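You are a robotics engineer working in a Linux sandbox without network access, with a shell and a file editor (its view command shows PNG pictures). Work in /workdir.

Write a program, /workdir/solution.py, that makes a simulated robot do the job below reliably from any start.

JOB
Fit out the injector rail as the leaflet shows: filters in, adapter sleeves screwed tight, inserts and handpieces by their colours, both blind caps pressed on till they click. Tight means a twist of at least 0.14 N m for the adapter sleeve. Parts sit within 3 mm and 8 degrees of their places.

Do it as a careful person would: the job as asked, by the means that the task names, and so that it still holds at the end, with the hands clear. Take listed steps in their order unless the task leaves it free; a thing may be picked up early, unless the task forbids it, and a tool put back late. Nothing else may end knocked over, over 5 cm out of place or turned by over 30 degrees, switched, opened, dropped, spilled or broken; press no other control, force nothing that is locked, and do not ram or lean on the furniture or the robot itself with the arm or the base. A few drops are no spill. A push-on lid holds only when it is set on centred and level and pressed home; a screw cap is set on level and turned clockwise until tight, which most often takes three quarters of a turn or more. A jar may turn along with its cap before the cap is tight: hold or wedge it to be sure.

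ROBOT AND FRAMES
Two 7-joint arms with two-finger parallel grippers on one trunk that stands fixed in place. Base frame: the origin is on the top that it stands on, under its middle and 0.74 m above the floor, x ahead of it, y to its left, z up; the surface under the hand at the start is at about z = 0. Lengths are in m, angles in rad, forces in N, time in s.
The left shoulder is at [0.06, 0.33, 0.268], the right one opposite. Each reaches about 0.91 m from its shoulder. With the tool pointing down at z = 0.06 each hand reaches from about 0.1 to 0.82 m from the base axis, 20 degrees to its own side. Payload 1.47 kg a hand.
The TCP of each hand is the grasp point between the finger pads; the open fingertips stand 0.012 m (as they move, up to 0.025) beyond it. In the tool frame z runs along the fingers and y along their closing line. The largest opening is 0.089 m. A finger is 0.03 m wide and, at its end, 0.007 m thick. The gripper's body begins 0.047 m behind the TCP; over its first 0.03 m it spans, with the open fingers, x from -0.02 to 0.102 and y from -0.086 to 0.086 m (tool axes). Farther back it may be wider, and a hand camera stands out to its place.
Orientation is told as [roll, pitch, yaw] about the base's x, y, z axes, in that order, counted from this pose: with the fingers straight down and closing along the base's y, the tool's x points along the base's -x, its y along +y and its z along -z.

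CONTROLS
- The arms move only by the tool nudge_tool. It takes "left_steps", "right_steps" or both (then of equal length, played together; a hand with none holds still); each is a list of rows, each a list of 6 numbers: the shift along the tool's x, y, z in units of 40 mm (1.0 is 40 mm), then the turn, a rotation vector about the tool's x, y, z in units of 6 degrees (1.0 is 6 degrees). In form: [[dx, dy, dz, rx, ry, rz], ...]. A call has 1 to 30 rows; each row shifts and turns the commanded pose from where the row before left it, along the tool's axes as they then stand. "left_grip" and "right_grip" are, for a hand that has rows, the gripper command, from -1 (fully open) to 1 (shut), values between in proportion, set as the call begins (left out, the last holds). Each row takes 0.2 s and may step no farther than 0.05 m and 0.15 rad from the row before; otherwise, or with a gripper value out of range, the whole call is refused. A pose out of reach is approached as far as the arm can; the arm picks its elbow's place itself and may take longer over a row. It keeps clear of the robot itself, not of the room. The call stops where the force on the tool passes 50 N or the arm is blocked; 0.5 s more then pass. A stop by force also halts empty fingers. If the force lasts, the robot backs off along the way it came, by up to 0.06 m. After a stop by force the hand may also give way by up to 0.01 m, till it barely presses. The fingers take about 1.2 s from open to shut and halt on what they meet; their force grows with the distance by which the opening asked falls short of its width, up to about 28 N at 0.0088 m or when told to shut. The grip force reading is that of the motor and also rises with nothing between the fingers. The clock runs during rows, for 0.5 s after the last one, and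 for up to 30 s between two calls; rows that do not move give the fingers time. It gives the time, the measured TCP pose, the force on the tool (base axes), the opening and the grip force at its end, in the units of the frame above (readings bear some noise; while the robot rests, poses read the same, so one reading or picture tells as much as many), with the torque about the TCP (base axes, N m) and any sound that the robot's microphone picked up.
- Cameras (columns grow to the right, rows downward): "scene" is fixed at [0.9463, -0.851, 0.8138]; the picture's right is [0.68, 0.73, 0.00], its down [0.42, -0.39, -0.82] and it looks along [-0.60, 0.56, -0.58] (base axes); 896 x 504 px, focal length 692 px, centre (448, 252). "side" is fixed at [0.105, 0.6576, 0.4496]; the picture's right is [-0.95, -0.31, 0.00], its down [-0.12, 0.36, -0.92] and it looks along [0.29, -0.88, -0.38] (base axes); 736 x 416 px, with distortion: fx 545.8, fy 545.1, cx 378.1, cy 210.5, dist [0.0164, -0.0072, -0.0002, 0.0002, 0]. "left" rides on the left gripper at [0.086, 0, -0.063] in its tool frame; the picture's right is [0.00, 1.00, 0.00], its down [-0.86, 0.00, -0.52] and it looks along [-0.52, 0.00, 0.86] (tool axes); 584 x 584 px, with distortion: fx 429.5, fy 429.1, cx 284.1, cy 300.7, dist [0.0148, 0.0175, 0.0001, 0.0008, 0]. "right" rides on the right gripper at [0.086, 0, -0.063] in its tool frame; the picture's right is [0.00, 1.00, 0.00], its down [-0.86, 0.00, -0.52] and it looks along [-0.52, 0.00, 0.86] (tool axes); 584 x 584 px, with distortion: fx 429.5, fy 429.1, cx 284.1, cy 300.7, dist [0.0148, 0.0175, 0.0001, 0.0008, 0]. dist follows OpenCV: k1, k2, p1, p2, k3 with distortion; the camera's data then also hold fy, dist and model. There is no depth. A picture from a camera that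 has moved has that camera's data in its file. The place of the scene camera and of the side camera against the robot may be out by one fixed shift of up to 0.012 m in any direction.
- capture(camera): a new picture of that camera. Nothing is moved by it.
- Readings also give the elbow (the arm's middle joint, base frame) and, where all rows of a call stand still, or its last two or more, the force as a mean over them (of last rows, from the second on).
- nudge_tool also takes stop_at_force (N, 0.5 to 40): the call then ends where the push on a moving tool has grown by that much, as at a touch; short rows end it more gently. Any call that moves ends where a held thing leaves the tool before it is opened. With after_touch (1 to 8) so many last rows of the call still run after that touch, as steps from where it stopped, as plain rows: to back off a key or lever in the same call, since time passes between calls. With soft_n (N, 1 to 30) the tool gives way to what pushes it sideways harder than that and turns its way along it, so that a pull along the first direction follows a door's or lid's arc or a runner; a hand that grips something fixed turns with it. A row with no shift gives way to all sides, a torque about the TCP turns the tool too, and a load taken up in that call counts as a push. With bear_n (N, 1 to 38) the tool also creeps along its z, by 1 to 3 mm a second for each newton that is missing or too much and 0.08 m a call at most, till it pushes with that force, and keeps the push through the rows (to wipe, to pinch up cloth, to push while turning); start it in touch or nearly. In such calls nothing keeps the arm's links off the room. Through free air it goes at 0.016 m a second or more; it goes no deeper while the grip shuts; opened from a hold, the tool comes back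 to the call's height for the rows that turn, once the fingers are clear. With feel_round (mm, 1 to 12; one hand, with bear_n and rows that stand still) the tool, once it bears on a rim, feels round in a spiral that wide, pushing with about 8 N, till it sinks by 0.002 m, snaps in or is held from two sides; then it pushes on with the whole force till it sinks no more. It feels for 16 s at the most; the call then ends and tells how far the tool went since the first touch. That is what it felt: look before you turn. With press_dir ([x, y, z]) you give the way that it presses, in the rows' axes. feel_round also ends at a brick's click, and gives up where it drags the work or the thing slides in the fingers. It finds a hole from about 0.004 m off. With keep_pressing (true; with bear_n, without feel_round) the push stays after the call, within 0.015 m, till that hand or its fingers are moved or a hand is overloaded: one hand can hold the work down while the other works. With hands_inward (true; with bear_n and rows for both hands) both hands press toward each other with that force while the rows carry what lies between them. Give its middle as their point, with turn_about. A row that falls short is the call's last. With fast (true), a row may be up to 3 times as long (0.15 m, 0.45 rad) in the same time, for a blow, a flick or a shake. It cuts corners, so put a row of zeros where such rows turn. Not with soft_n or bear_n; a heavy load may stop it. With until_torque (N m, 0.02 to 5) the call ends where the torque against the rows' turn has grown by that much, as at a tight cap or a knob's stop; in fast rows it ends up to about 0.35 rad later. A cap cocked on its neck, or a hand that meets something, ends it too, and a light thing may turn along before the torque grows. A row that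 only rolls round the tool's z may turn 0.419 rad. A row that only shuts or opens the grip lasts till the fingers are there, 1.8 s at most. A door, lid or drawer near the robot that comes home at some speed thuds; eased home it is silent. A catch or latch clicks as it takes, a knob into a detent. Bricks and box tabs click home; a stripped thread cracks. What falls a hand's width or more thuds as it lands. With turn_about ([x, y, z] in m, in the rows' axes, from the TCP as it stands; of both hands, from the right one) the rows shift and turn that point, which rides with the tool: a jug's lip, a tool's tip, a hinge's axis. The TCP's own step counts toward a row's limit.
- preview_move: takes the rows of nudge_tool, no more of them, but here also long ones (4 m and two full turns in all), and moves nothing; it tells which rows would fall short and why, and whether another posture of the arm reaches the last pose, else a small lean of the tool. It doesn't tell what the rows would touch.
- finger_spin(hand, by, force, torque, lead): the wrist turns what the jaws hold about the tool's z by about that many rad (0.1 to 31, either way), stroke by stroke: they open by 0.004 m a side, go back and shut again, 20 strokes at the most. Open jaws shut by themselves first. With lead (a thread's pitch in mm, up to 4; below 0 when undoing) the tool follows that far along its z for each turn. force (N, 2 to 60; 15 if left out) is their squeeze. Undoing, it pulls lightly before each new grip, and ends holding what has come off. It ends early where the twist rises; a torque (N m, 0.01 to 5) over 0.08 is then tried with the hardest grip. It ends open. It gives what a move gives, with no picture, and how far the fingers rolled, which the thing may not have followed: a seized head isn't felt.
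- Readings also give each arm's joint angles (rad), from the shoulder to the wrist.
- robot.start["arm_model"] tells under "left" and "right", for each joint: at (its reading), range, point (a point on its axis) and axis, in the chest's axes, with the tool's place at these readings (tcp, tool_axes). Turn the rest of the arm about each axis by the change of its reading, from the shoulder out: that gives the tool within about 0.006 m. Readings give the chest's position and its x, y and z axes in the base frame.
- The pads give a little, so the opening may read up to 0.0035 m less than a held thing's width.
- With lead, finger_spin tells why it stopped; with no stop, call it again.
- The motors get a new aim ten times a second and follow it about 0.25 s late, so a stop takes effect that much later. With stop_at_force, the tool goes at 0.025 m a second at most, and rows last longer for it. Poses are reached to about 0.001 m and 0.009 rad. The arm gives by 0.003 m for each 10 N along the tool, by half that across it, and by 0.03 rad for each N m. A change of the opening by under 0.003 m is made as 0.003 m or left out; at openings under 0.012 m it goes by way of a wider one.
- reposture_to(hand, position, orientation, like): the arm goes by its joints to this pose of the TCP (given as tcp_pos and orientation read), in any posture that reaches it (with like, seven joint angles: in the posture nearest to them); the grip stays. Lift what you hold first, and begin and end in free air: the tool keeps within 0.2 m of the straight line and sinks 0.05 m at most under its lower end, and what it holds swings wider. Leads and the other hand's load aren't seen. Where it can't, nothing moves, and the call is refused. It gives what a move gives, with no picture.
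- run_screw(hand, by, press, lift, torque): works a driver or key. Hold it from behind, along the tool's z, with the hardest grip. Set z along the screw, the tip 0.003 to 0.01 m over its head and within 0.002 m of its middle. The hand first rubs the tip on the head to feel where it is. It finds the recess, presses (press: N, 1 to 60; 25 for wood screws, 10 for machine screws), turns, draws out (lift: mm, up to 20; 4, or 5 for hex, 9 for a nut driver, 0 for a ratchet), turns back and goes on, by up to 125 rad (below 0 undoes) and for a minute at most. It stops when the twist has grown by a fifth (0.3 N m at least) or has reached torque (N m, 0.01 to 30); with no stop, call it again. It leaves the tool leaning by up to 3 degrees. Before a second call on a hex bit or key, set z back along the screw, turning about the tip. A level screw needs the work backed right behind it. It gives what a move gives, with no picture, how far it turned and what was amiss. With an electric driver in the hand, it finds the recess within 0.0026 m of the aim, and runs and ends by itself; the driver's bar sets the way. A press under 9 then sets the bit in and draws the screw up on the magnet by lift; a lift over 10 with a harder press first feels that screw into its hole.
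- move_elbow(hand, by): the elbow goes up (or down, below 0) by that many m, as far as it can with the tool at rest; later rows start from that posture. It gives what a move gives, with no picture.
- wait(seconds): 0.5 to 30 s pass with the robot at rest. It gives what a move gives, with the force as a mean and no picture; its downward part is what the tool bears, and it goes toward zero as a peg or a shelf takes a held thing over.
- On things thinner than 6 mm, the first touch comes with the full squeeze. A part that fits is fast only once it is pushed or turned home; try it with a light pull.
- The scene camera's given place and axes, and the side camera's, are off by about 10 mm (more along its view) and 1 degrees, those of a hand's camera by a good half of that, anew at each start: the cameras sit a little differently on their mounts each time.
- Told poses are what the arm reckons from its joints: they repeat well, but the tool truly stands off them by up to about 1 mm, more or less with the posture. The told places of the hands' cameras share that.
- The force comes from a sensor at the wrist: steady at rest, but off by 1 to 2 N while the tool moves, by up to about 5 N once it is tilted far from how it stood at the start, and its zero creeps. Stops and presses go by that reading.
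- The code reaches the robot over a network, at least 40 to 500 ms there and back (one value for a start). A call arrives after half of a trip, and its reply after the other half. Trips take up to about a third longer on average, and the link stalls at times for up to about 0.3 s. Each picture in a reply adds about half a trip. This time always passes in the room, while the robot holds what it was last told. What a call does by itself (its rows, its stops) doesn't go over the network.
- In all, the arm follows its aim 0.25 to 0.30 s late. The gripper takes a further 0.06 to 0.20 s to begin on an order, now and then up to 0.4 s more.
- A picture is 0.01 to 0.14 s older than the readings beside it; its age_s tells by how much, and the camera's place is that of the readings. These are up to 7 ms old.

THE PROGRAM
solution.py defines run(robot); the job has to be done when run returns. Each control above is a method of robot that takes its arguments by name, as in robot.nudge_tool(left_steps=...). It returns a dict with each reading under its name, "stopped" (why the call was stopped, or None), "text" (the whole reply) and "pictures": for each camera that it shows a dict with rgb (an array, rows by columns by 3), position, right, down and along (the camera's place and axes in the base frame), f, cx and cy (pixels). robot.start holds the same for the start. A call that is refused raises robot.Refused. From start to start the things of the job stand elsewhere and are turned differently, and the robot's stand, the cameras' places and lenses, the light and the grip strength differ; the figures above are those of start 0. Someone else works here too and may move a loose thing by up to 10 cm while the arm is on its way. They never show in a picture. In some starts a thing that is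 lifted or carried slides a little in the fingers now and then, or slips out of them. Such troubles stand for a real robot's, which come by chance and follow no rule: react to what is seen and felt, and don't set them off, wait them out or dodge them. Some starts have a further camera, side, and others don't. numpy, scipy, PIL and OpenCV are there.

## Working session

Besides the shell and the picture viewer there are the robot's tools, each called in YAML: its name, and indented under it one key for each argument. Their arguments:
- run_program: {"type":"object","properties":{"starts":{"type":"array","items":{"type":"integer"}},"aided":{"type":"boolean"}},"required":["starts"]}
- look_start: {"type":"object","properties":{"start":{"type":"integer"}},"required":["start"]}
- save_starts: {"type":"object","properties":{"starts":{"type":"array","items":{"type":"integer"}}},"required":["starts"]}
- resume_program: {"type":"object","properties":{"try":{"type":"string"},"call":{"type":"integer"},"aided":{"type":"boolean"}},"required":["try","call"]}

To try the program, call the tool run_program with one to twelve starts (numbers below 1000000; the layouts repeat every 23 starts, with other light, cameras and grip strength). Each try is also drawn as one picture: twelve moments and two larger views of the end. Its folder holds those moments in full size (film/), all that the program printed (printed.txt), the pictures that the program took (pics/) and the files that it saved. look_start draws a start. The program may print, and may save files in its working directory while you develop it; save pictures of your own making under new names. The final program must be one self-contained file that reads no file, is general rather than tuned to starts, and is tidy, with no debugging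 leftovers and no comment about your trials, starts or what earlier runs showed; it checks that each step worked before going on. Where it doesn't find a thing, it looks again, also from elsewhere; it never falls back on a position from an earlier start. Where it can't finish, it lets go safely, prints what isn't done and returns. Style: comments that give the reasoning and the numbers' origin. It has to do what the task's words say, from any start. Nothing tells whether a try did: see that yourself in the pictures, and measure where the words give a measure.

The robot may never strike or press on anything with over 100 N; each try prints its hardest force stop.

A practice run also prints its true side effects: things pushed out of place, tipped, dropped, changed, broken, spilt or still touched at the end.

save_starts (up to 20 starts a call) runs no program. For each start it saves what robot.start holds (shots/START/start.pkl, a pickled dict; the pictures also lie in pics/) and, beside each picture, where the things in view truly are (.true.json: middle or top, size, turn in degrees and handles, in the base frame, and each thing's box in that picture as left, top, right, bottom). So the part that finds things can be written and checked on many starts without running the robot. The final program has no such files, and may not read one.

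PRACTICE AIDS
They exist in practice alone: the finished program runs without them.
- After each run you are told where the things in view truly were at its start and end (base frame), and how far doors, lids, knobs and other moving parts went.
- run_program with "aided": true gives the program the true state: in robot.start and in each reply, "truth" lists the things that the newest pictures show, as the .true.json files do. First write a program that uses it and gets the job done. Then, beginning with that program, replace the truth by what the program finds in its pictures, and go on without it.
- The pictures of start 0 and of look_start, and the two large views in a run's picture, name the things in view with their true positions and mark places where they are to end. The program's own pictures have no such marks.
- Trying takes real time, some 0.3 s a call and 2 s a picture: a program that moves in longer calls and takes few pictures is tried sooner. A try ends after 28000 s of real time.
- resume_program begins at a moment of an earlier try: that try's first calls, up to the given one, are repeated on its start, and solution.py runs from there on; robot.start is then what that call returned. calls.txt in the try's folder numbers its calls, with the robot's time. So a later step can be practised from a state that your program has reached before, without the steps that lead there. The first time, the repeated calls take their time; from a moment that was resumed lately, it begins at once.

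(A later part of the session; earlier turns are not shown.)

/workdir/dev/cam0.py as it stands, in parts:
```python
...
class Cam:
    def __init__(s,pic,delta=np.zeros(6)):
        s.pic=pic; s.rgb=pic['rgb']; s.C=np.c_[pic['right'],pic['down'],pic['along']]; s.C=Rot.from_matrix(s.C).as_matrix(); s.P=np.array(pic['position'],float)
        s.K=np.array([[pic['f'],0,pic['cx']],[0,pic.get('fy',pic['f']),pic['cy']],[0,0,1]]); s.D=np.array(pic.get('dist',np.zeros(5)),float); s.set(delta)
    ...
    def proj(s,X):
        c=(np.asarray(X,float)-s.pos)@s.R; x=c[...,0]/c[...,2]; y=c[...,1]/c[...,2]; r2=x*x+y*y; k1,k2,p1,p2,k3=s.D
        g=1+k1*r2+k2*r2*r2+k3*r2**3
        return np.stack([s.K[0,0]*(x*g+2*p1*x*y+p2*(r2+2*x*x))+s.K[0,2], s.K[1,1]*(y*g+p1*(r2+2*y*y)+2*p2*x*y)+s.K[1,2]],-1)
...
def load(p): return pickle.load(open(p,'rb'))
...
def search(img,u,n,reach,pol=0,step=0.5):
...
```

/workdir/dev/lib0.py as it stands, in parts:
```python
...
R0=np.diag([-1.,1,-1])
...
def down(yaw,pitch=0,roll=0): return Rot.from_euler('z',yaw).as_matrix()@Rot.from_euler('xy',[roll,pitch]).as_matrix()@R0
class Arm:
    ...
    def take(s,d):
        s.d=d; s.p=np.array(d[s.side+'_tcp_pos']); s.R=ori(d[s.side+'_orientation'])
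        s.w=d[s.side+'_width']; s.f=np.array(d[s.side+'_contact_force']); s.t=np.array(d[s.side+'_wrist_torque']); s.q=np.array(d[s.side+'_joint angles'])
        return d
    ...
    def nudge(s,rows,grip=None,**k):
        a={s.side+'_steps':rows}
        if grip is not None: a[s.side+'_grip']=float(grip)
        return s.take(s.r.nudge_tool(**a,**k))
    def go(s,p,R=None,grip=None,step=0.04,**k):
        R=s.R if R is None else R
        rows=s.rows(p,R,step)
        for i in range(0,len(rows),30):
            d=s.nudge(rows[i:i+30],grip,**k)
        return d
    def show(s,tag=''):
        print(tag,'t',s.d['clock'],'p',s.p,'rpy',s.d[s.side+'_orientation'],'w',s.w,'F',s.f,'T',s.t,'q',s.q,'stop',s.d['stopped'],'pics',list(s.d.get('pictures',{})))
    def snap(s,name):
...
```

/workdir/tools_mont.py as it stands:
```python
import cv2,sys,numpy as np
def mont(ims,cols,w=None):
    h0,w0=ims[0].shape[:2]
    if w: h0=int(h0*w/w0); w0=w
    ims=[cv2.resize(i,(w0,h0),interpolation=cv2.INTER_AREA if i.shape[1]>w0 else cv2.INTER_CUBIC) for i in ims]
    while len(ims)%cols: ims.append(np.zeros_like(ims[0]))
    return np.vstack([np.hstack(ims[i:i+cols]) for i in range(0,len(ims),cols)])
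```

View /workdir/tmp/m0.png

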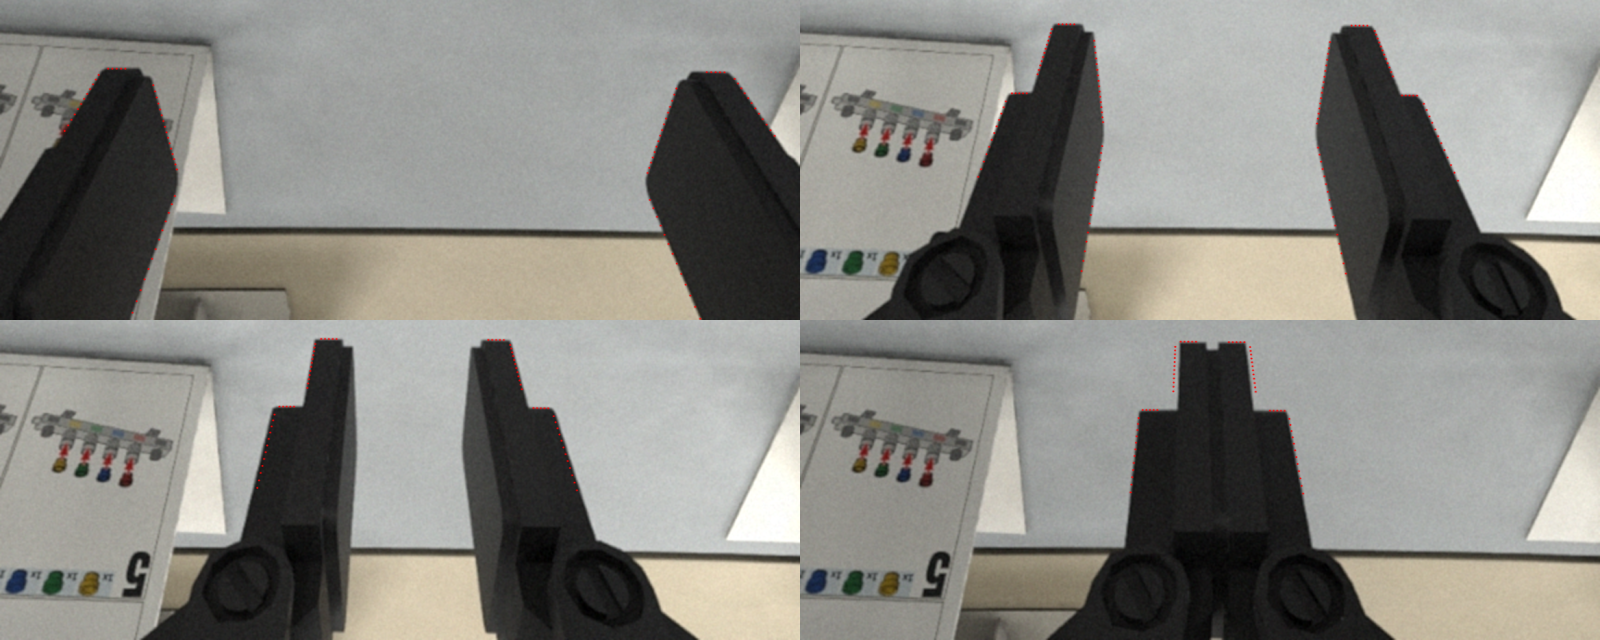

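```bash
cd /workdir; cat >> dev/lib0.py <<'E'
class Kin:
    def __init__(s,start,side):
        m=start['arm_model'][side]; o=np.array(start['chest position'])
        s.q0=np.array(m['at']); s.pt=np.array(m['point'])+o; s.ax=np.array(m['axis']); s.ax/=np.linalg.norm(s.ax,axis=1)[:,None]
        s.tcp=np.array(m['tcp'])+o; s.R=Rot.from_matrix(np.array(m['tool_axes']).T).as_matrix(); s.lim=np.array(m['range'])
    def fk(s,q):
        R=np.eye(3); t=np.zeros(3); P=[];A=[]
        for i in range(7):
            P.append(R@s.pt[i]+t); A.append(R@s.ax[i]); Ri=cv2.Rodrigues(s.ax[i]*(q[i]-s.q0[i]))[0]
            t=t+R@(s.pt[i]-Ri@s.pt[i]); R=R@Ri
        return R@s.tcp+t,R@s.R,np.array(P),np.array(A)
    def ik(s,p,R,q,n=60):
        q=np.array(q,float)
        for _ in range(n):
            pp,RR,P,A=s.fk(q); e=np.r_[p-pp,0.3*Rot.from_matrix(R@RR.T).as_rotvec(),-0.1*q[2]]
            J=np.vstack([np.cross(A,pp-P).T,0.3*A.T,0.1*np.eye(7)[2]])
            dq=np.linalg.solve(J.T@J+1e-5*np.eye(7),J.T@e); q=np.clip(q+dq*min(1,0.4/np.abs(dq).max()),s.lim[:,0],s.lim[:,1])
            if np.abs(e).max()<1e-5: return q,True
        return q,False
def longrows(p0,R0_,poses):
    out=[]
    for p,R in poses:
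        out.append([*map(float,R0_.T@(np.array(p)-p0)/0.04),*map(float,Rot.from_matrix(R0_.T@R).as_rotvec()/np.radians(6))]); p0,R0_=np.array(p),R
    return out
def rpy(R): return [float(a) for a in Rot.from_matrix(R@R0).as_euler('xyz')]
E
cat > dev/e3.py <<'E'
import re
def run(robot):
    L=Arm(robot,'left'); R=Arm(robot,'right'); K=Kin(robot.start,'right')
    L.go([0.30,0.35,0.25],down(0))
    for yaw in (0.5,1,1.5): L.go([0.30,0.35,0.25],down(yaw))
    S=np.array([0.06,-0.33,0])
    q,ok=K.ik(np.array([0.38,-0.33,0.25]),down(np.pi),[0,-0.5,0,2.3,0,1.3,0]); print(q,ok)
    R.take(robot.reposture_to(hand='right',position=[0.38,-0.33,0.25],orientation=rpy(down(np.pi)),like=[float(a) for a in q])); R.show('rep'); print(K.fk(R.q)[0])
    rs=[0.26,0.24,0.22,0.2,0.18,0.16,0.14,0.13,0.12,0.11,0.10]
    for az in (-50,10):
      a=np.radians(az); e=np.array([np.cos(a),np.sin(a),0])
      for s_ in (30,60,90,120,150,180,210,240,270,300,330):
        line=[]
        for tilt in (-40,-25,-12,0,12,25,40):
            Rt=down(a+np.radians(s_),np.radians(tilt))
            poses=[(S+e*0.32+[0,0,0.2],down(a+np.pi)),(S+e*0.32+[0,0,0.2],down(a+np.radians(s_))),(S+e*0.32+[0,0,0.04],Rt)]+[(S+e*r+[0,0,0.04],Rt) for r in rs]
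            t=robot.preview_move(right_steps=longrows(R.p,R.R,poses))['text']
            m=re.search(r'\(row (\d+): ([^;]*)',t)
            line.append('ok' if not m else '%s%s%s'%(([9,9,9]+rs)[int(m.group(1))-1],m.group(2).split()[-1][:4],'*' if 'another' in t else ''))
        print(az,s_,line)
    print(t)
    # small steps
    def cam():
        pic=robot.capture(camera='left')['pictures']['left']; return np.array(pic['position'])
    L.go([0.30,0.25,0.05],down(1.5)); L.show('a')
    for i in range(3): L.nudge([[0]*6]); L.show('zero')
    for i in range(6): L.nudge([[0.0003/0.04,0,0,0,0,0]]); print('x.3',L.p)
    for i in range(6): L.nudge([[-0.0003/0.04,0,0,0,0,0]]); print('-x.3',L.p)
    for i in range(4): L.go([0.31,0.26,0.04],down(1.5)); print('go',L.p,L.d['left_orientation'])
    for i in range(2):
        L.go([0.31,0.26,0.0],down(1.5),step=0.002,stop_at_force=3); L.show('touch'); L.take(robot.wait(seconds=0.5)); L.show('wait')
        L.nudge([[0,0,-0.5,0,0,0]],grip=0.3); L.show('up')
E
cat dev/lib0.py dev/e3.py > solution.py
```

```text
(no output)
```

run_program:
  starts: [0]

```text
start 0: the program ran to its end; ended at 77 s after 185 calls; force stops 0; side effects: none; picture: runs/005_start0/film.png
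truly, at the start (base frame, m): ceramic filter middle [0.395, 0.201, 0.016], turned -90.0 degrees; red insert middle [0.183, -0.343, 0.013], turned -77.0 degrees; red-banded handpiece middle [0.382, -0.389, 0.063], turned -180.0 degrees; ceramic filter middle [0.395, 0.157, 0.016], turned -90.0 degrees; blue insert middle [0.192, -0.426, 0.013], turned -68.0 degrees; blue-banded handpiece middle [0.382, -0.493, 0.066], turned 180.0 degrees; ceramic filter middle [0.395, 0.113, 0.016], turned -90.0 degrees; green insert middle [0.194, -0.481, 0.013], turned -95.0 degrees; green-banded handpiece middle [0.385, -0.337, 0.066], turned -180.0 degrees; ceramic filter middle [0.395, 0.069, 0.016], turned -90.0 degrees; yellow insert middle [0.272, -0.473, 0.013], turned -80.0 degrees; yellow-banded handpiece middle [0.382, -0.441, 0.06], turned -180.0 degrees; adapter sleeve middle [0.259, 0.065, 0.022], turned -127.0 degrees; adapter sleeve middle [0.197, 0.113, 0.022], turned -116.0 degrees; adapter sleeve middle [0.184, 0.025, 0.022], turned -63.0 degrees; adapter sleeve middle [0.338, 0.093, 0.022], turned -74.0 degrees
truly, at the end (base frame, m): ceramic filter middle [0.395, 0.201, 0.016], turned -90.0 degrees; red insert middle [0.183, -0.343, 0.013], turned -77.0 degrees; red-banded handpiece middle [0.382, -0.389, 0.063], turned -180.0 degrees; ceramic filter middle [0.395, 0.157, 0.016], turned -90.0 degrees; blue insert middle [0.192, -0.426, 0.013], turned -68.0 degrees; blue-banded handpiece middle [0.382, -0.493, 0.066], turned 180.0 degrees; ceramic filter middle [0.395, 0.113, 0.016], turned -90.0 degrees; green insert middle [0.194, -0.481, 0.013], turned -95.0 degrees; green-banded handpiece middle [0.385, -0.337, 0.066], turned -180.0 degrees; ceramic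 filter middle [0.395, 0.069, 0.016], turned -90.0 degrees; yellow insert middle [0.272, -0.473, 0.013], turned -80.0 degrees; yellow-banded handpiece middle [0.382, -0.441, 0.06], turned -180.0 degrees; adapter sleeve middle [0.259, 0.065, 0.022], turned -127.0 degrees; adapter sleeve middle [0.197, 0.113, 0.022], turned -116.0 degrees; adapter sleeve middle [0.184, 0.025, 0.022], turned -63.0 degrees; adapter sleeve middle [0.338, 0.093, 0.022], turned -74.0 degrees
  0.503 -1.382] stop None pics []
zero t 48.4 p [0.3003 0.2494 0.0505] rpy [-0.004, 0.005, 1.499] w 0.0889 F [ 0.   0.1 -0.2] T [-0.03  0.    0.01] q [ 0.232 -0.37   0.117  3.007  0.096  0.499 -1.386] stop None pics []
zero t 49.4 p [0.3003 0.2494 0.0505] rpy [-0.004, 0.005, 1.499] w 0.0889 F [ 0.  -0.1 -0.2] T [0.01 0.   0.  ] q [ 0.232 -0.37   0.117  3.007  0.096  0.499 -1.386] stop None pics []
zero t 50.3 p [0.3003 0.2494 0.0505] rpy [-0.004, 0.005, 1.499] w 0.0889 F [ 0.   0.2 -0.1] T [-0.03  0.    0.  ] q [ 0.232 -0.37   0.117  3.007  0.096  0.499 -1.386] stop None pics []
x.3 [0.3003 0.2494 0.0505]
x.3 [0.3003 0.2494 0.0505]
x.3 [0.3003 0.2479 0.0507]
x.3 [0.3002 0.248  0.0506]
x.3 [0.3003 0.248  0.0506]
x.3 [0.3003 0.248  0.0506]
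-x.3 [0.3003 0.248  0.0506]
-x.3 [0.3003 0.248  0.0506]
-x.3 [0.3003 0.248  0.0506]
-x.3 [0.3003 0.248  0.0506]
-x.3 [0.3001 0.2496 0.0505]
-x.3 [0.3001 0.2495 0.0505]
go [0.3103 0.2601 0.0398] [0.005, 0.0, 1.5]
go [0.3099 0.26   0.041 ] [-0.002, -0.007, 1.499]
go [0.3098 0.2599 0.0397] [-0.003, 0.005, 1.498]
go [0.3098 0.26   0.0397] [0.004, -0.002, 1.499]
touch t 69.7 p [0.3107 0.2601 0.012 ] rpy [0.004, 0.0, 1.499] w 0.0889 F [ 0.1  0.2 -0.3] T [-0.02  0.01  0.  ] q [ 0.185 -0.134  0.101  2.986  0.047  0.291 -1.401] stop stopped in row 16 (left hand): the force on the tool changed by as much as was asked; the commanded pose now lies on the row's line, as far along as the tool got pics []
wait t 70.9 p [0.3107 0.2601 0.012 ] rpy [0.004, 0.0, 1.499] w 0.0889 F [-0.1  0.3  0.3] T [-0.05 -0.02  0.01] q [ 0.185 -0.134  0.101  2.986  0.047  0.291 -1.401] stop None pics []
up t 72.4 p [0.3095 0.2599 0.0318] rpy [0.0, 0.0, 1.505] w 0.0312 F [-0.1  0.1 -0.1] T [-0.01 -0.01  0.  ] q [ 0.194 -0.246  0.098  2.991  0.061  0.394 -1.403] stop None pics []
touch t 74.2 p [0.3105 0.2595 0.0246] rpy [0.0, 0.0, 1.505] w 0.0312 F [0.1 0.1 0.3] T [-0.01 -0.01  0.01] q [ 0.192 -0.204  0.099  2.99   0.058  0.356 -1.4  ] stop stopped in row 6 (left hand): the force on the tool changed by as much as was asked; the commanded pose now lies on the row's line, as far along as the tool got pics []
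wait t 75.5 p [0.3104 0.2596 0.0246] rpy [0.0, 0.0, 1.505] w 0.0312 F [0.1 0.2 0.1] T [-0.02  0.    0.01] q [ 0.192 -0.204  0.099  2.99   0.058  0.354 -1.4  ] stop None pics []
up t 76.4 p [0.3091 0.2598 0.0445] rpy [-0.002, 0.0, 1.505] w 0.0312 F [-0.1  0.  -0.1] T [ 0.   -0.02  0.  ] q [ 0.199 -0.314  0.094  2.99   0.063  0.463 -1.405] stop None pics []
```

```bash
cd /workdir; cut -c1-200 runs/005_start0/printed.txt | head -42
```

```text
[ 0.0004 -0.5331 -0.      2.4704 -0.0001  1.2042  0.0004] True
rep t 11.3 p [ 0.3795 -0.3299  0.2497] rpy [0.0, 0.002, -3.14] w 0.0889 F [0.1 0.2 0.2] T [-0.03  0.02 -0.01] q [ 0.002 -0.536  0.     2.473  0.     1.203 -0.002] stop None pics []
[ 0.3796 -0.3295  0.2499]
-50 30 ['0.26body', '0.24shou', '0.24body', '0.2body', '0.14shou', '0.12body', '0.11body']
-50 60 ['0.18body', '0.2body', '0.18shou', '0.16shou', '0.14shou', '0.12body', '0.12body']
-50 90 ['0.14body', '0.14body', '0.16shou', '0.16shou', '0.14shou', '0.14body', '0.14body']
-50 120 ['0.12body', '0.12shou', '0.14body', '0.16shou', '0.18shou', '0.2body', '0.18body']
-50 150 ['0.1body', 'ok', '0.12body', '0.16shou', '0.2shou', '0.22shou', '0.24body']
-50 180 ['ok', 'ok', '0.11shou', '0.16shou', '0.22shou', '0.2body', '0.26body']
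-50 210 ['0.11body', '0.11body', '0.11shou', '0.16shou', '0.2shou', '0.18body', '0.2body']
-50 240 ['0.12body', '0.12body', '0.14body', '0.16shou', '0.18shou', '0.2body', '0.18shou']
-50 270 ['0.14body', '0.14body', '0.14shou', '0.16shou', '0.16shou', '0.14body', '0.14body']
-50 300 ['0.18body', '0.2body', '0.18shou', '0.16shou', '0.14body', '0.12body', '0.12body']
-50 330 ['0.24shou', '0.22shou', '0.22body', '0.16shou', '0.14body', '0.12body', '0.1body']
10 30 ['0.26body', '0.24shou', '0.24body', '0.18shou', '0.14shou', '0.13body', '0.11body']
10 60 ['0.18shou', '0.2shou', '0.2body', '0.18body', '0.14shou', '0.13body', '0.13body']
10 90 ['0.14body', '0.14body', '0.16shou', '0.16shou', '0.16shou', '0.14body', '0.14body']
10 120 ['0.13body', '0.13body', '0.14body', '0.16shou', '0.18shou', '0.2body', '0.18body']
10 150 ['0.11body', '0.11body', '0.12body', '0.16shou', '0.2shou', '0.22shou', '0.22body']
10 180 ['ok', 'ok', '0.1shou', '0.16shou', '0.22shou', '0.22body', '0.26body']
10 210 ['0.11body', '0.11body', '0.11shou', '0.16shou', '0.2shou', '0.18body', '0.2body']
10 240 ['0.13body', '0.13body', '0.14body', '0.16shou', '0.18shou', '0.2body', '0.18body']
10 270 ['0.14body', '0.14body', '0.14shou', '0.16shou', '0.16shou', '0.16body', '0.14body']
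10 300 ['0.18shou', '0.2body', '0.18shou', '0.16shou', '0.14body', '0.13body', '0.13body']
10 330 ['0.24body', '0.22shou', '0.2shou', '0.16shou', '0.13body', '0.12body', '0.11body']
right hand would fall short: row 13, 14 (row 13: the arm would meet the robot's body; short by 0.009 m and 0.0 rad; no clear posture reaches the last pose from here)
a t 47.5 p [0.3005 0.2493 0.0506] rpy [0.0, 0.002, 1.499] w 0.0889 F [ 0.2  0.2 -0.1] T [-0.03  0.02  0.  ] q [ 0.23  -0.367  0.119  3.004  0.093  0.503 -1.382] stop None pics []
zero t 48.4 p [0.3003 0.2494 0.0505] rpy [-0.004, 0.005, 1.499] w 0.0889 F [ 0.   0.1 -0.2] T [-0.03  0.    0.01] q [ 0.232 -0.37   0.117  3.007  0.096  0.499 -1.386] stop None pics []
zero t 49.4 p [0.3003 0.2494 0.0505] rpy [-0.004, 0.005, 1.499] w 0.0889 F [ 0.  -0.1 -0.2] T [0.01 0.   0.  ] q [ 0.232 -0.37   0.117  3.007  0.096  0.499 -1.386] stop None pics []
zero t 50.3 p [0.3003 0.2494 0.0505] rpy [-0.004, 0.005, 1.499] w 0.0889 F [ 0.   0.2 -0.1] T [-0.03  0.    0.  ] q [ 0.232 -0.37   0.117  3.007  0.096  0.499 -1.386] stop None pics []
x.3 [0.3003 0.2494 0.0505]
x.3 [0.3003 0.2494 0.0505]
x.3 [0.3003 0.2479 0.0507]
x.3 [0.3002 0.248  0.0506]
x.3 [0.3003 0.248  0.0506]
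x.3 [0.3003 0.248  0.0506]
-x.3 [0.3003 0.248  0.0506]
-x.3 [0.3003 0.248  0.0506]
-x.3 [0.3003 0.248  0.0506]
-x.3 [0.3003 0.248  0.0506]
-x.3 [0.3001 0.2496 0.0505]
-x.3 [0.3001 0.2495 0.0505]
```

```bash
cd /workdir; cat > dev/lib1.py <<'E'
import numpy as np, cv2, pickle, time, os
from scipy.spatial.transform import Rotation as Rot
np.set_printoptions(precision=4, suppress=True, linewidth=160)
R0=np.diag([-1.,1,-1])
A_=np.radians(31.16); C0=np.c_[[0,1,0],[-np.cos(A_),0,-np.sin(A_)],[-np.sin(A_),0,np.cos(A_)]]
def ori(rpy): return Rot.from_euler('xyz',rpy).as_matrix()@R0
def rpy(R): return [float(a) for a in Rot.from_matrix(R@R0).as_euler('xyz')]
def down(yaw,pitch=0,roll=0): return Rot.from_euler('z',yaw).as_matrix()@Rot.from_euler('xy',[roll,pitch]).as_matrix()@R0
LOG=[]
class Arm:
    def __init__(s,robot,side):
        s.r=robot; s.side=side; s.take(robot.start); s.cp=s.p.copy(); s.cR=s.R.copy(); s.S=np.array([0.06,0.33 if side=='left' else -0.33,0])
    def take(s,d):
        s.d=d; s.p=np.array(d[s.side+'_tcp_pos']); s.R=ori(d[s.side+'_orientation'])
        s.w=d[s.side+'_width']; s.f=np.array(d[s.side+'_contact_force']); s.t=np.array(d[s.side+'_wrist_torque']); s.q=np.array(d[s.side+'_joint angles'])
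        return d
    def rows(s,p,R,step=0.04,turn=0.14):
        p0=s.cp; Ra=s.cR
        rv=Rot.from_matrix(Ra.T@R).as_rotvec(); d=np.array(p)-p0
        n=max(1,int(np.ceil(max(np.linalg.norm(d)/step,np.linalg.norm(rv)/turn))))
        s.cp=np.array(p,float); s.cR=R
        return [[*map(float,(Ra@Rot.from_rotvec(rv*i/n).as_matrix()).T@d/n/0.04),*map(float,rv/n/np.radians(6))] for i in range(n)]
    def nudge(s,rows,grip=None,**k):
        a={s.side+'_steps':rows}
        if grip is not None: a[s.side+'_grip']=float(grip)
        d=s.take(s.r.nudge_tool(**a,**k))
        if d['stopped']: s.cp=s.p.copy()
        return d
    def go(s,p,R=None,grip=None,step=0.04,**k):
        rows=s.rows(p,s.cR if R is None else R,step)
        for i in range(0,len(rows),30): d=s.nudge(rows[i:i+30],grip,**k)
        return d
    def open(s,w): return s.nudge([[0]*6],grip=np.clip(1-2*w/0.0889,-1,1))
    def swing(s,p,yaw,pitch=0):
        """Cartesian move that keeps the wrist joint off its stops."""
        az=lambda p:np.arctan2(p[1]-s.S[1],p[0]-s.S[0])
        x=-s.cR[:,0]; y0=np.arctan2(-s.cR[0,1],s.cR[1,1]); p0=s.cp.copy(); t0=-np.arcsin(x[2])
        s0=(y0-az(p0)+0.2)%(2*np.pi)-0.2 if (s.q[6]>0)==(s.side=='right') else (y0-az(p0)-0.2)%(2*np.pi)+0.2
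        s1=(yaw-az(p))%(2*np.pi); n=int(max(np.linalg.norm(p-p0)/0.035,(abs(s1-s0)+abs(az(p)-az(p0)))/0.12,abs(pitch-t0)/0.08))+1
        rows=[]
        for i in range(1,n+1):
            pi=p0+(np.array(p)-p0)*i/n; rows+=s.rows(pi,down(az(pi)+s0+(s1-s0)*i/n,t0+(pitch-t0)*i/n),0.049,0.149)
        for i in range(0,len(rows),30): d=s.nudge(rows[i:i+30])
    def home(s):
        s.go([*s.cp[:2],0.36]); sg=1 if s.side=='left' else -1
        p=s.S+[0.30,0,0.34]; s.take(s.r.reposture_to(hand=s.side,position=list(map(float,p)),orientation=rpy(down(np.pi/2)),like=[0,-0.5,0,2.2,0,1.4,-sg*1.57])); s.cp=p; s.cR=down(np.pi/2)
    def show(s,tag=''):
        print(tag,'t',s.d['clock'],'p',s.p,'w',s.w,'g',s.d[s.side+'_grip_force'],'F',s.f,'T',s.t,'q7',s.q[6],(s.d['stopped'] or '')[:90],s.d.get('sound',''))
    def snap(s,name):
        d=s.r.capture(camera=s.side); pic=d['pictures'][s.side]
        LOG.append(dict(name=name,side=s.side,pic=pic,p=s.p,R=s.R,cp=s.cp.copy(),cR=s.cR.copy(),w=s.w,q=s.q,truth=d.get('truth')))
        Rt=np.c_[pic['right'],pic['down'],pic['along']]@C0.T; pt=pic['position']-Rt@[0.086,0,-0.063]
        print(name,s.side,'tcp-cmd',np.round(s.cR.T@(s.p-s.cp)*1e3,1),'cam-cmd',np.round(s.cR.T@(pt-s.cp)*1e3,1),np.round(Rot.from_matrix(s.cR.T@Rt).as_rotvec()*1e3,1),'q',np.round(s.q,1))
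        return d
def dump(): pickle.dump(LOG,open('log.pkl','wb'))
E
cat > dev/e4.py <<'E'
def run(robot):
    L=Arm(robot,'left'); R=Arm(robot,'right')
    L.home(); R.home(); D=np.radians
    for A,sg in ((L,1),(R,-1)):
        for (x,y,z,yaw,pit) in [(0.36,0.38,0.30,90,20),(0.30,0.10,0.30,10 if sg>0 else -10,20),(0.28,0.0,0.30,180,20),(0.28,0.45,0.30,180,20)]:
            A.swing(np.array([x,sg*y,z]),D(yaw),D(pit)); A.snap('survey')
        A.swing(np.array([0.30,sg*0.05,0.25]),D(0 if sg>0 else -20),D(25))
        for w in (0.065,0.045,0.03,0.0889): A.open(w); A.snap('finger')
        for (x,y,z,yaw,pit) in [(0.26,-0.14,0.20,-10,0),(0.26,-0.13,0.10,-10,0),(0.26,-0.12,0.10,-10,-22),(0.27,-0.12,0.10,-10,20),(0.26,-0.12,0.10,-45,0),(0.26,-0.14,0.10,-100,0),(0.26,-0.14,0.10,180,0),(0.26,-0.14,0.10,110,-10),(0.26,-0.14,0.10,110,20)]:
            if sg>0: yaw=-yaw
            A.swing(np.array([x,y,z]),D(yaw),D(pit)); A.snap('rail')
        A.swing(np.array([0.27,-0.14,0.2]),D(180)); A.swing(np.array([0.36,sg*0.36,0.3]),D(180))
    # one hand seen by the other
    L.swing(np.array([0.33,0.05,0.22]),D(0)); 
    R.swing(np.array([0.30,-0.20,0.26]),D(90),D(-55)); R.snap('hand')
    L.swing(np.array([0.33,0.05,0.22]),D(90)); R.snap('hand')
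    L.open(0.03); L.swing(np.array([0.33,0.05,0.22]),D(180)); R.snap('hand')
    dump()
E
cat dev/lib1.py dev/e4.py > solution.py
```

```text
(no output)
```

run_program:
  starts: [0]

```text
start 0: the program ran to its end; ended at 162 s after 87 calls; force stops 0; side effects: none; picture: runs/006_start0/film.png
truly, at the start (base frame, m): ceramic filter middle [0.395, 0.201, 0.016], turned -90.0 degrees; red insert middle [0.183, -0.343, 0.013], turned -77.0 degrees; red-banded handpiece middle [0.382, -0.389, 0.063], turned -180.0 degrees; ceramic filter middle [0.395, 0.157, 0.016], turned -90.0 degrees; blue insert middle [0.192, -0.426, 0.013], turned -68.0 degrees; blue-banded handpiece middle [0.382, -0.493, 0.066], turned 180.0 degrees; ceramic filter middle [0.395, 0.113, 0.016], turned -90.0 degrees; green insert middle [0.194, -0.481, 0.013], turned -95.0 degrees; green-banded handpiece middle [0.385, -0.337, 0.066], turned -180.0 degrees; ceramic filter middle [0.395, 0.069, 0.016], turned -90.0 degrees; yellow insert middle [0.272, -0.473, 0.013], turned -80.0 degrees; yellow-banded handpiece middle [0.382, -0.441, 0.06], turned -180.0 degrees; adapter sleeve middle [0.259, 0.065, 0.022], turned -127.0 degrees; adapter sleeve middle [0.197, 0.113, 0.022], turned -116.0 degrees; adapter sleeve middle [0.184, 0.025, 0.022], turned -63.0 degrees; adapter sleeve middle [0.338, 0.093, 0.022], turned -74.0 degrees
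truly, at the end (base frame, m): ceramic filter middle [0.395, 0.201, 0.016], turned -90.0 degrees; red insert middle [0.183, -0.343, 0.013], turned -77.0 degrees; red-banded handpiece middle [0.382, -0.389, 0.063], turned -180.0 degrees; ceramic filter middle [0.395, 0.157, 0.016], turned -90.0 degrees; blue insert middle [0.192, -0.426, 0.013], turned -68.0 degrees; blue-banded handpiece middle [0.382, -0.493, 0.066], turned 180.0 degrees; ceramic filter middle [0.395, 0.113, 0.016], turned -90.0 degrees; green insert middle [0.194, -0.481, 0.013], turned -95.0 degrees; green-banded handpiece middle [0.385, -0.337, 0.066], turned -180.0 degrees; ceramic filter middle [0.395, 0.069, 0.016], turned -90.0 degrees; yellow insert middle [0.272, -0.473, 0.013], turned -80.0 degrees; yellow-banded handpiece middle [0.382, -0.441, 0.06], turned -180.0 degrees; adapter sleeve middle [0.259, 0.065, 0.022], turned -127.0 degrees; adapter sleeve middle [0.197, 0.113, 0.022], turned -116.0 degrees; adapter sleeve middle [0.184, 0.025, 0.022], turned -63.0 degrees; adapter sleeve middle [0.338, 0.093, 0.022], turned -74.0 degrees
[ 0.  -0.7  0.6] [-0.7 -0.6 -1.2] q [ 2.2  0.5 -1.1  2.1  0.8  0.8  1.8]
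rail left tcp-cmd [ 0.  -0.4  1.2] cam-cmd [-0.  -0.7  1.3] [ 1.9  1.1 -0.8] q [ 2.1  0.8 -1.1  1.7  0.5  1.3  2.1]
survey right tcp-cmd [-0.  -0.2  0.1] cam-cmd [0.4 0.4 0.1] [ 0.1 -0.6  0.9] q [-0.1 -0.6  0.1  2.4 -0.3  1.4  1.7]
survey right tcp-cmd [ 0.2  0.8 -0.1] cam-cmd [ 0.5  0.8 -0.4] [-0.1  0.4  2.5] q [ 2.  -0.8 -1.   2.1 -0.3  1.6 -1.8]
survey right tcp-cmd [ 0.4 -0.  -0.3] cam-cmd [ 0.8  0.3 -0.3] [1.5 2.4 0.2] q [ 1.  -0.4  0.2  2.3 -0.3  1.1  1.2]
survey right tcp-cmd [0.3 0.5 0.4] cam-cmd [ 0.6  0.9 -0.1] [ 3.8  2.2 -1.3] q [ 0.6 -1.6 -0.6  2.6 -0.7  1.6  0.3]
finger right tcp-cmd [ 0.4 -0.1 -0.4] cam-cmd [ 0.4  0.3 -0.5] [0.6 1.9 2.8] q [ 2.4 -1.3 -1.2  2.1 -0.7  1.6 -1.3]
finger right tcp-cmd [ 0.4 -0.1 -0.4] cam-cmd [ 0.4  0.3 -0.5] [0.6 2.  2.7] q [ 2.4 -1.3 -1.2  2.1 -0.7  1.6 -1.3]
finger right tcp-cmd [ 0.3 -0.1 -0.3] cam-cmd [ 0.4  0.3 -0.4] [0.6 2.  2.7] q [ 2.4 -1.3 -1.2  2.1 -0.7  1.6 -1.3]
finger right tcp-cmd [ 0.3 -0.1 -0.3] cam-cmd [ 0.4  0.3 -0.4] [0.5 2.  2.6] q [ 2.4 -1.3 -1.2  2.1 -0.7  1.6 -1.3]
rail right tcp-cmd [ 0.5 -0.3  0. ] cam-cmd [ 0.9  0.1 -0.3] [-3.7 -3.4  4.5] q [ 2.1 -1.4 -0.9  2.6 -0.9  1.7 -1.3]
rail right tcp-cmd [ 0.5 -0.4 -0.4] cam-cmd [ 1.1 -0.1 -0.5] [-2.3 -1.7  4.7] q [ 2.1 -1.4 -1.3  2.7 -1.2  1.5 -1.3]
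rail right tcp-cmd [-0.2 -0.2 -1. ] cam-cmd [-0.  -0.  -1.2] [ 2.3 -3.5  3.8] q [ 2.2 -1.2 -1.1  2.9 -1.4  1.5 -1. ]
rail right tcp-cmd [ 0.6 -0.1 -0.1] cam-cmd [ 0.6  0.1 -0.6] [-5.3 -0.6  0.5] q [ 2.1 -1.4 -1.4  2.5 -1.   1.5 -1.5]
rail right tcp-cmd [-0.1  0.8 -0.4] cam-cmd [ 0.3  1.  -0.3] [-2.2 -1.6  4.6] q [ 2.1 -1.2 -1.3  2.7 -1.2  1.4 -0.7]
rail right tcp-cmd [-0.1 -0.3  0.1] cam-cmd [ 0.3  0.4 -0.4] [-2.6  1.3  2. ] q [ 1.9 -1.1 -1.2  2.8 -1.1  1.3  0.2]
rail right tcp-cmd [-0.3 -0.2 -0.1] cam-cmd [-0.2 -0.1 -0.1] [-2.1  1.8  0.1] q [ 1.8 -0.9 -1.1  2.8 -0.9  1.1  1.4]
rail right tcp-cmd [-0.1 -0.2 -0.5] cam-cmd [ 0.3 -0.2 -0.6] [2.2 2.  3.5] q [ 1.5 -0.8 -1.   2.9 -0.7  0.8  2.4]
rail right tcp-cmd [-0.2 -0.1 -0.1] cam-cmd [ 0.2 -0.1 -0.3] [0.6 4.4 3.2] q [ 1.7 -0.4 -0.8  2.7 -0.6  1.1  2.6]
hand right tcp-cmd [0.2 0.6 0.5] cam-cmd [0.2 0.6 0.6] [ 0.4 -2.6  2.1] q [ 0.9 -1.4 -1.   2.9 -0.2  1.   2. ]
hand right tcp-cmd [0.2 0.6 0.5] cam-cmd [0.2 0.3 0.5] [ 0.1 -2.2  1.6] q [ 0.9 -1.4 -1.   2.9 -0.2  1.   2. ]
hand right tcp-cmd [0.2 0.6 0.5] cam-cmd [0.2 0.3 0.5] [ 0.2 -2.2  1.7] q [ 0.9 -1.4 -1.   2.9 -0.2  1.   2. ]
```

```bash
cd /workdir; cut -c1-200 runs/006_start0/printed.txt | head -24
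```

```text
survey left tcp-cmd [ 0.1 -0.8 -0.1] cam-cmd [ 0.5 -1.6  0.5] [2.7 2.5 1.3] q [ 0.  -0.6 -0.3  2.3  0.2  1.4 -1.9]
survey left tcp-cmd [-0.1 -0.2 -0. ] cam-cmd [ 0.  -1.1 -0.2] [ 0.1 -1.3 -3.9] q [ 0.6 -0.3  0.   2.1  0.2  1.6 -2.4]
survey left tcp-cmd [-0.1 -0.2  0.5] cam-cmd [ 0.1 -0.8  0.7] [-3.1 -0.3 -0.5] q [-0.2 -0.9  1.   2.3  0.5  1.2  0.6]
survey left tcp-cmd [-0.3 -0.5 -0. ] cam-cmd [ 0.5 -0.9  0.3] [0.8 2.2 1.3] q [-0.2 -1.2 -0.3  2.7 -0.1  1.2 -0.4]
finger left tcp-cmd [-0.3 -0.6  0.5] cam-cmd [-0.2 -1.4  0.7] [-3.8  1.9  2.7] q [ 1.4 -0.1 -0.7  2.1  0.2  1.5 -2.5]
finger left tcp-cmd [-0.3 -0.6  0.5] cam-cmd [-0.2 -1.4  0.7] [-3.7  1.9  2.8] q [ 1.4 -0.1 -0.7  2.1  0.2  1.5 -2.5]
finger left tcp-cmd [-0.3 -0.6  0.5] cam-cmd [-0.2 -1.4  0.8] [-3.8  1.9  2.7] q [ 1.4 -0.1 -0.7  2.1  0.2  1.5 -2.5]
finger left tcp-cmd [-0.4 -0.6  0.6] cam-cmd [-0.2 -1.4  0.8] [-3.8  1.8  2.7] q [ 1.4 -0.1 -0.7  2.1  0.2  1.5 -2.5]
rail left tcp-cmd [0.6 0.  1. ] cam-cmd [ 0.3 -0.5  0.6] [ 3.1  0.4 -0.8] q [ 1.5  0.2 -0.4  1.9  0.1  1.1 -1.8]
rail left tcp-cmd [-0.4  0.2  0.6] cam-cmd [ 0.1 -0.1  0.9] [ 0.   0.8 -0.5] q [ 1.6  0.3 -0.4  2.1  0.2  0.8 -1.9]
rail left tcp-cmd [ 0.2  0.1 -0.2] cam-cmd [-0.2 -0.5  0.1] [ 1.6  3.2 -1.8] q [ 1.8  0.3 -0.6  2.2 -0.4  0.7 -1.4]
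rail left tcp-cmd [ 0.7 -0.6  0.7] cam-cmd [ 0.2 -1.3  0.7] [1.8 0.6 2.6] q [ 1.3  0.4 -0.3  2.   0.5  1.  -2.3]
rail left tcp-cmd [-0.1  0.1  0.2] cam-cmd [ 0.2 -0.5  0.3] [ 0.5 -0.6  0. ] q [ 1.7  0.3 -0.5  2.1  0.2  0.8 -1.3]
rail left tcp-cmd [ 0.1 -0.5  0.5] cam-cmd [ 0.3 -1.1  0.9] [0.2 1.3 2. ] q [ 1.8  0.4 -0.6  2.   0.3  0.8 -0.4]
rail left tcp-cmd [-0.4  0.2  0.9] cam-cmd [-0.1 -0.6  1.3] [-0.6 -3.5 -0.7] q [ 2.   0.5 -0.9  2.   0.5  0.9  0.8]
rail left tcp-cmd [ 0.3 -0.4  0.5] cam-cmd [ 0.  -0.7  0.6] [-0.7 -0.6 -1.2] q [ 2.2  0.5 -1.1  2.1  0.8  0.8  1.8]
rail left tcp-cmd [ 0.  -0.4  1.2] cam-cmd [-0.  -0.7  1.3] [ 1.9  1.1 -0.8] q [ 2.1  0.8 -1.1  1.7  0.5  1.3  2.1]
survey right tcp-cmd [-0.  -0.2  0.1] cam-cmd [0.4 0.4 0.1] [ 0.1 -0.6  0.9] q [-0.1 -0.6  0.1  2.4 -0.3  1.4  1.7]
survey right tcp-cmd [ 0.2  0.8 -0.1] cam-cmd [ 0.5  0.8 -0.4] [-0.1  0.4  2.5] q [ 2.  -0.8 -1.   2.1 -0.3  1.6 -1.8]
survey right tcp-cmd [ 0.4 -0.  -0.3] cam-cmd [ 0.8  0.3 -0.3] [1.5 2.4 0.2] q [ 1.  -0.4  0.2  2.3 -0.3  1.1  1.2]
survey right tcp-cmd [0.3 0.5 0.4] cam-cmd [ 0.6  0.9 -0.1] [ 3.8  2.2 -1.3] q [ 0.6 -1.6 -0.6  2.6 -0.7  1.6  0.3]
finger right tcp-cmd [ 0.4 -0.1 -0.4] cam-cmd [ 0.4  0.3 -0.5] [0.6 1.9 2.8] q [ 2.4 -1.3 -1.2  2.1 -0.7  1.6 -1.3]
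finger right tcp-cmd [ 0.4 -0.1 -0.4] cam-cmd [ 0.4  0.3 -0.5] [0.6 2.  2.7] q [ 2.4 -1.3 -1.2  2.1 -0.7  1.6 -1.3]
finger right tcp-cmd [ 0.3 -0.1 -0.3] cam-cmd [ 0.4  0.3 -0.4] [0.6 2.  2.7] q [ 2.4 -1.3 -1.2  2.1 -0.7  1.6 -1.3]
```

```bash
cd /workdir; python3 - <<'E'
import sys; sys.path.insert(0,'dev')
from cam0 import *
G=load('runs/006_start0/log.pkl')
cv2.imwrite('tmp/m0.png',mont([g['pic']['rgb'][...,::-1] for g in G if g['name']=='survey'],4,400))
ims=[]
for g,yaw,w in zip([g for g in G if g['name']=='hand'],(0,90,180),(0,0,0)):
    c=Cam(g['pic']); R=down(np.radians(yaw)); p=np.array([0.33,0.05,0.22]); im=cv2.resize(c.rgb[...,::-1],None,fx=1.2,fy=1.2)
    for a in np.arange(-0.12,0.121,0.02):
        for z in np.arange(-0.16,0.03,0.02):
            X=p+R@([a,0,z] if yaw!=90 else [0,a,z]); u=c.proj(X)*1.2; cv2.circle(im,(int(u[0]),int(u[1])),2,(0,0,255) if abs(a)>1e-6 and abs(z)>1e-6 else (0,255,0),-1)
    ims.append(im[::-1,::-1])
cv2.imwrite('tmp/m1.png',mont(ims,3))
E
```

```text
(no output)
```

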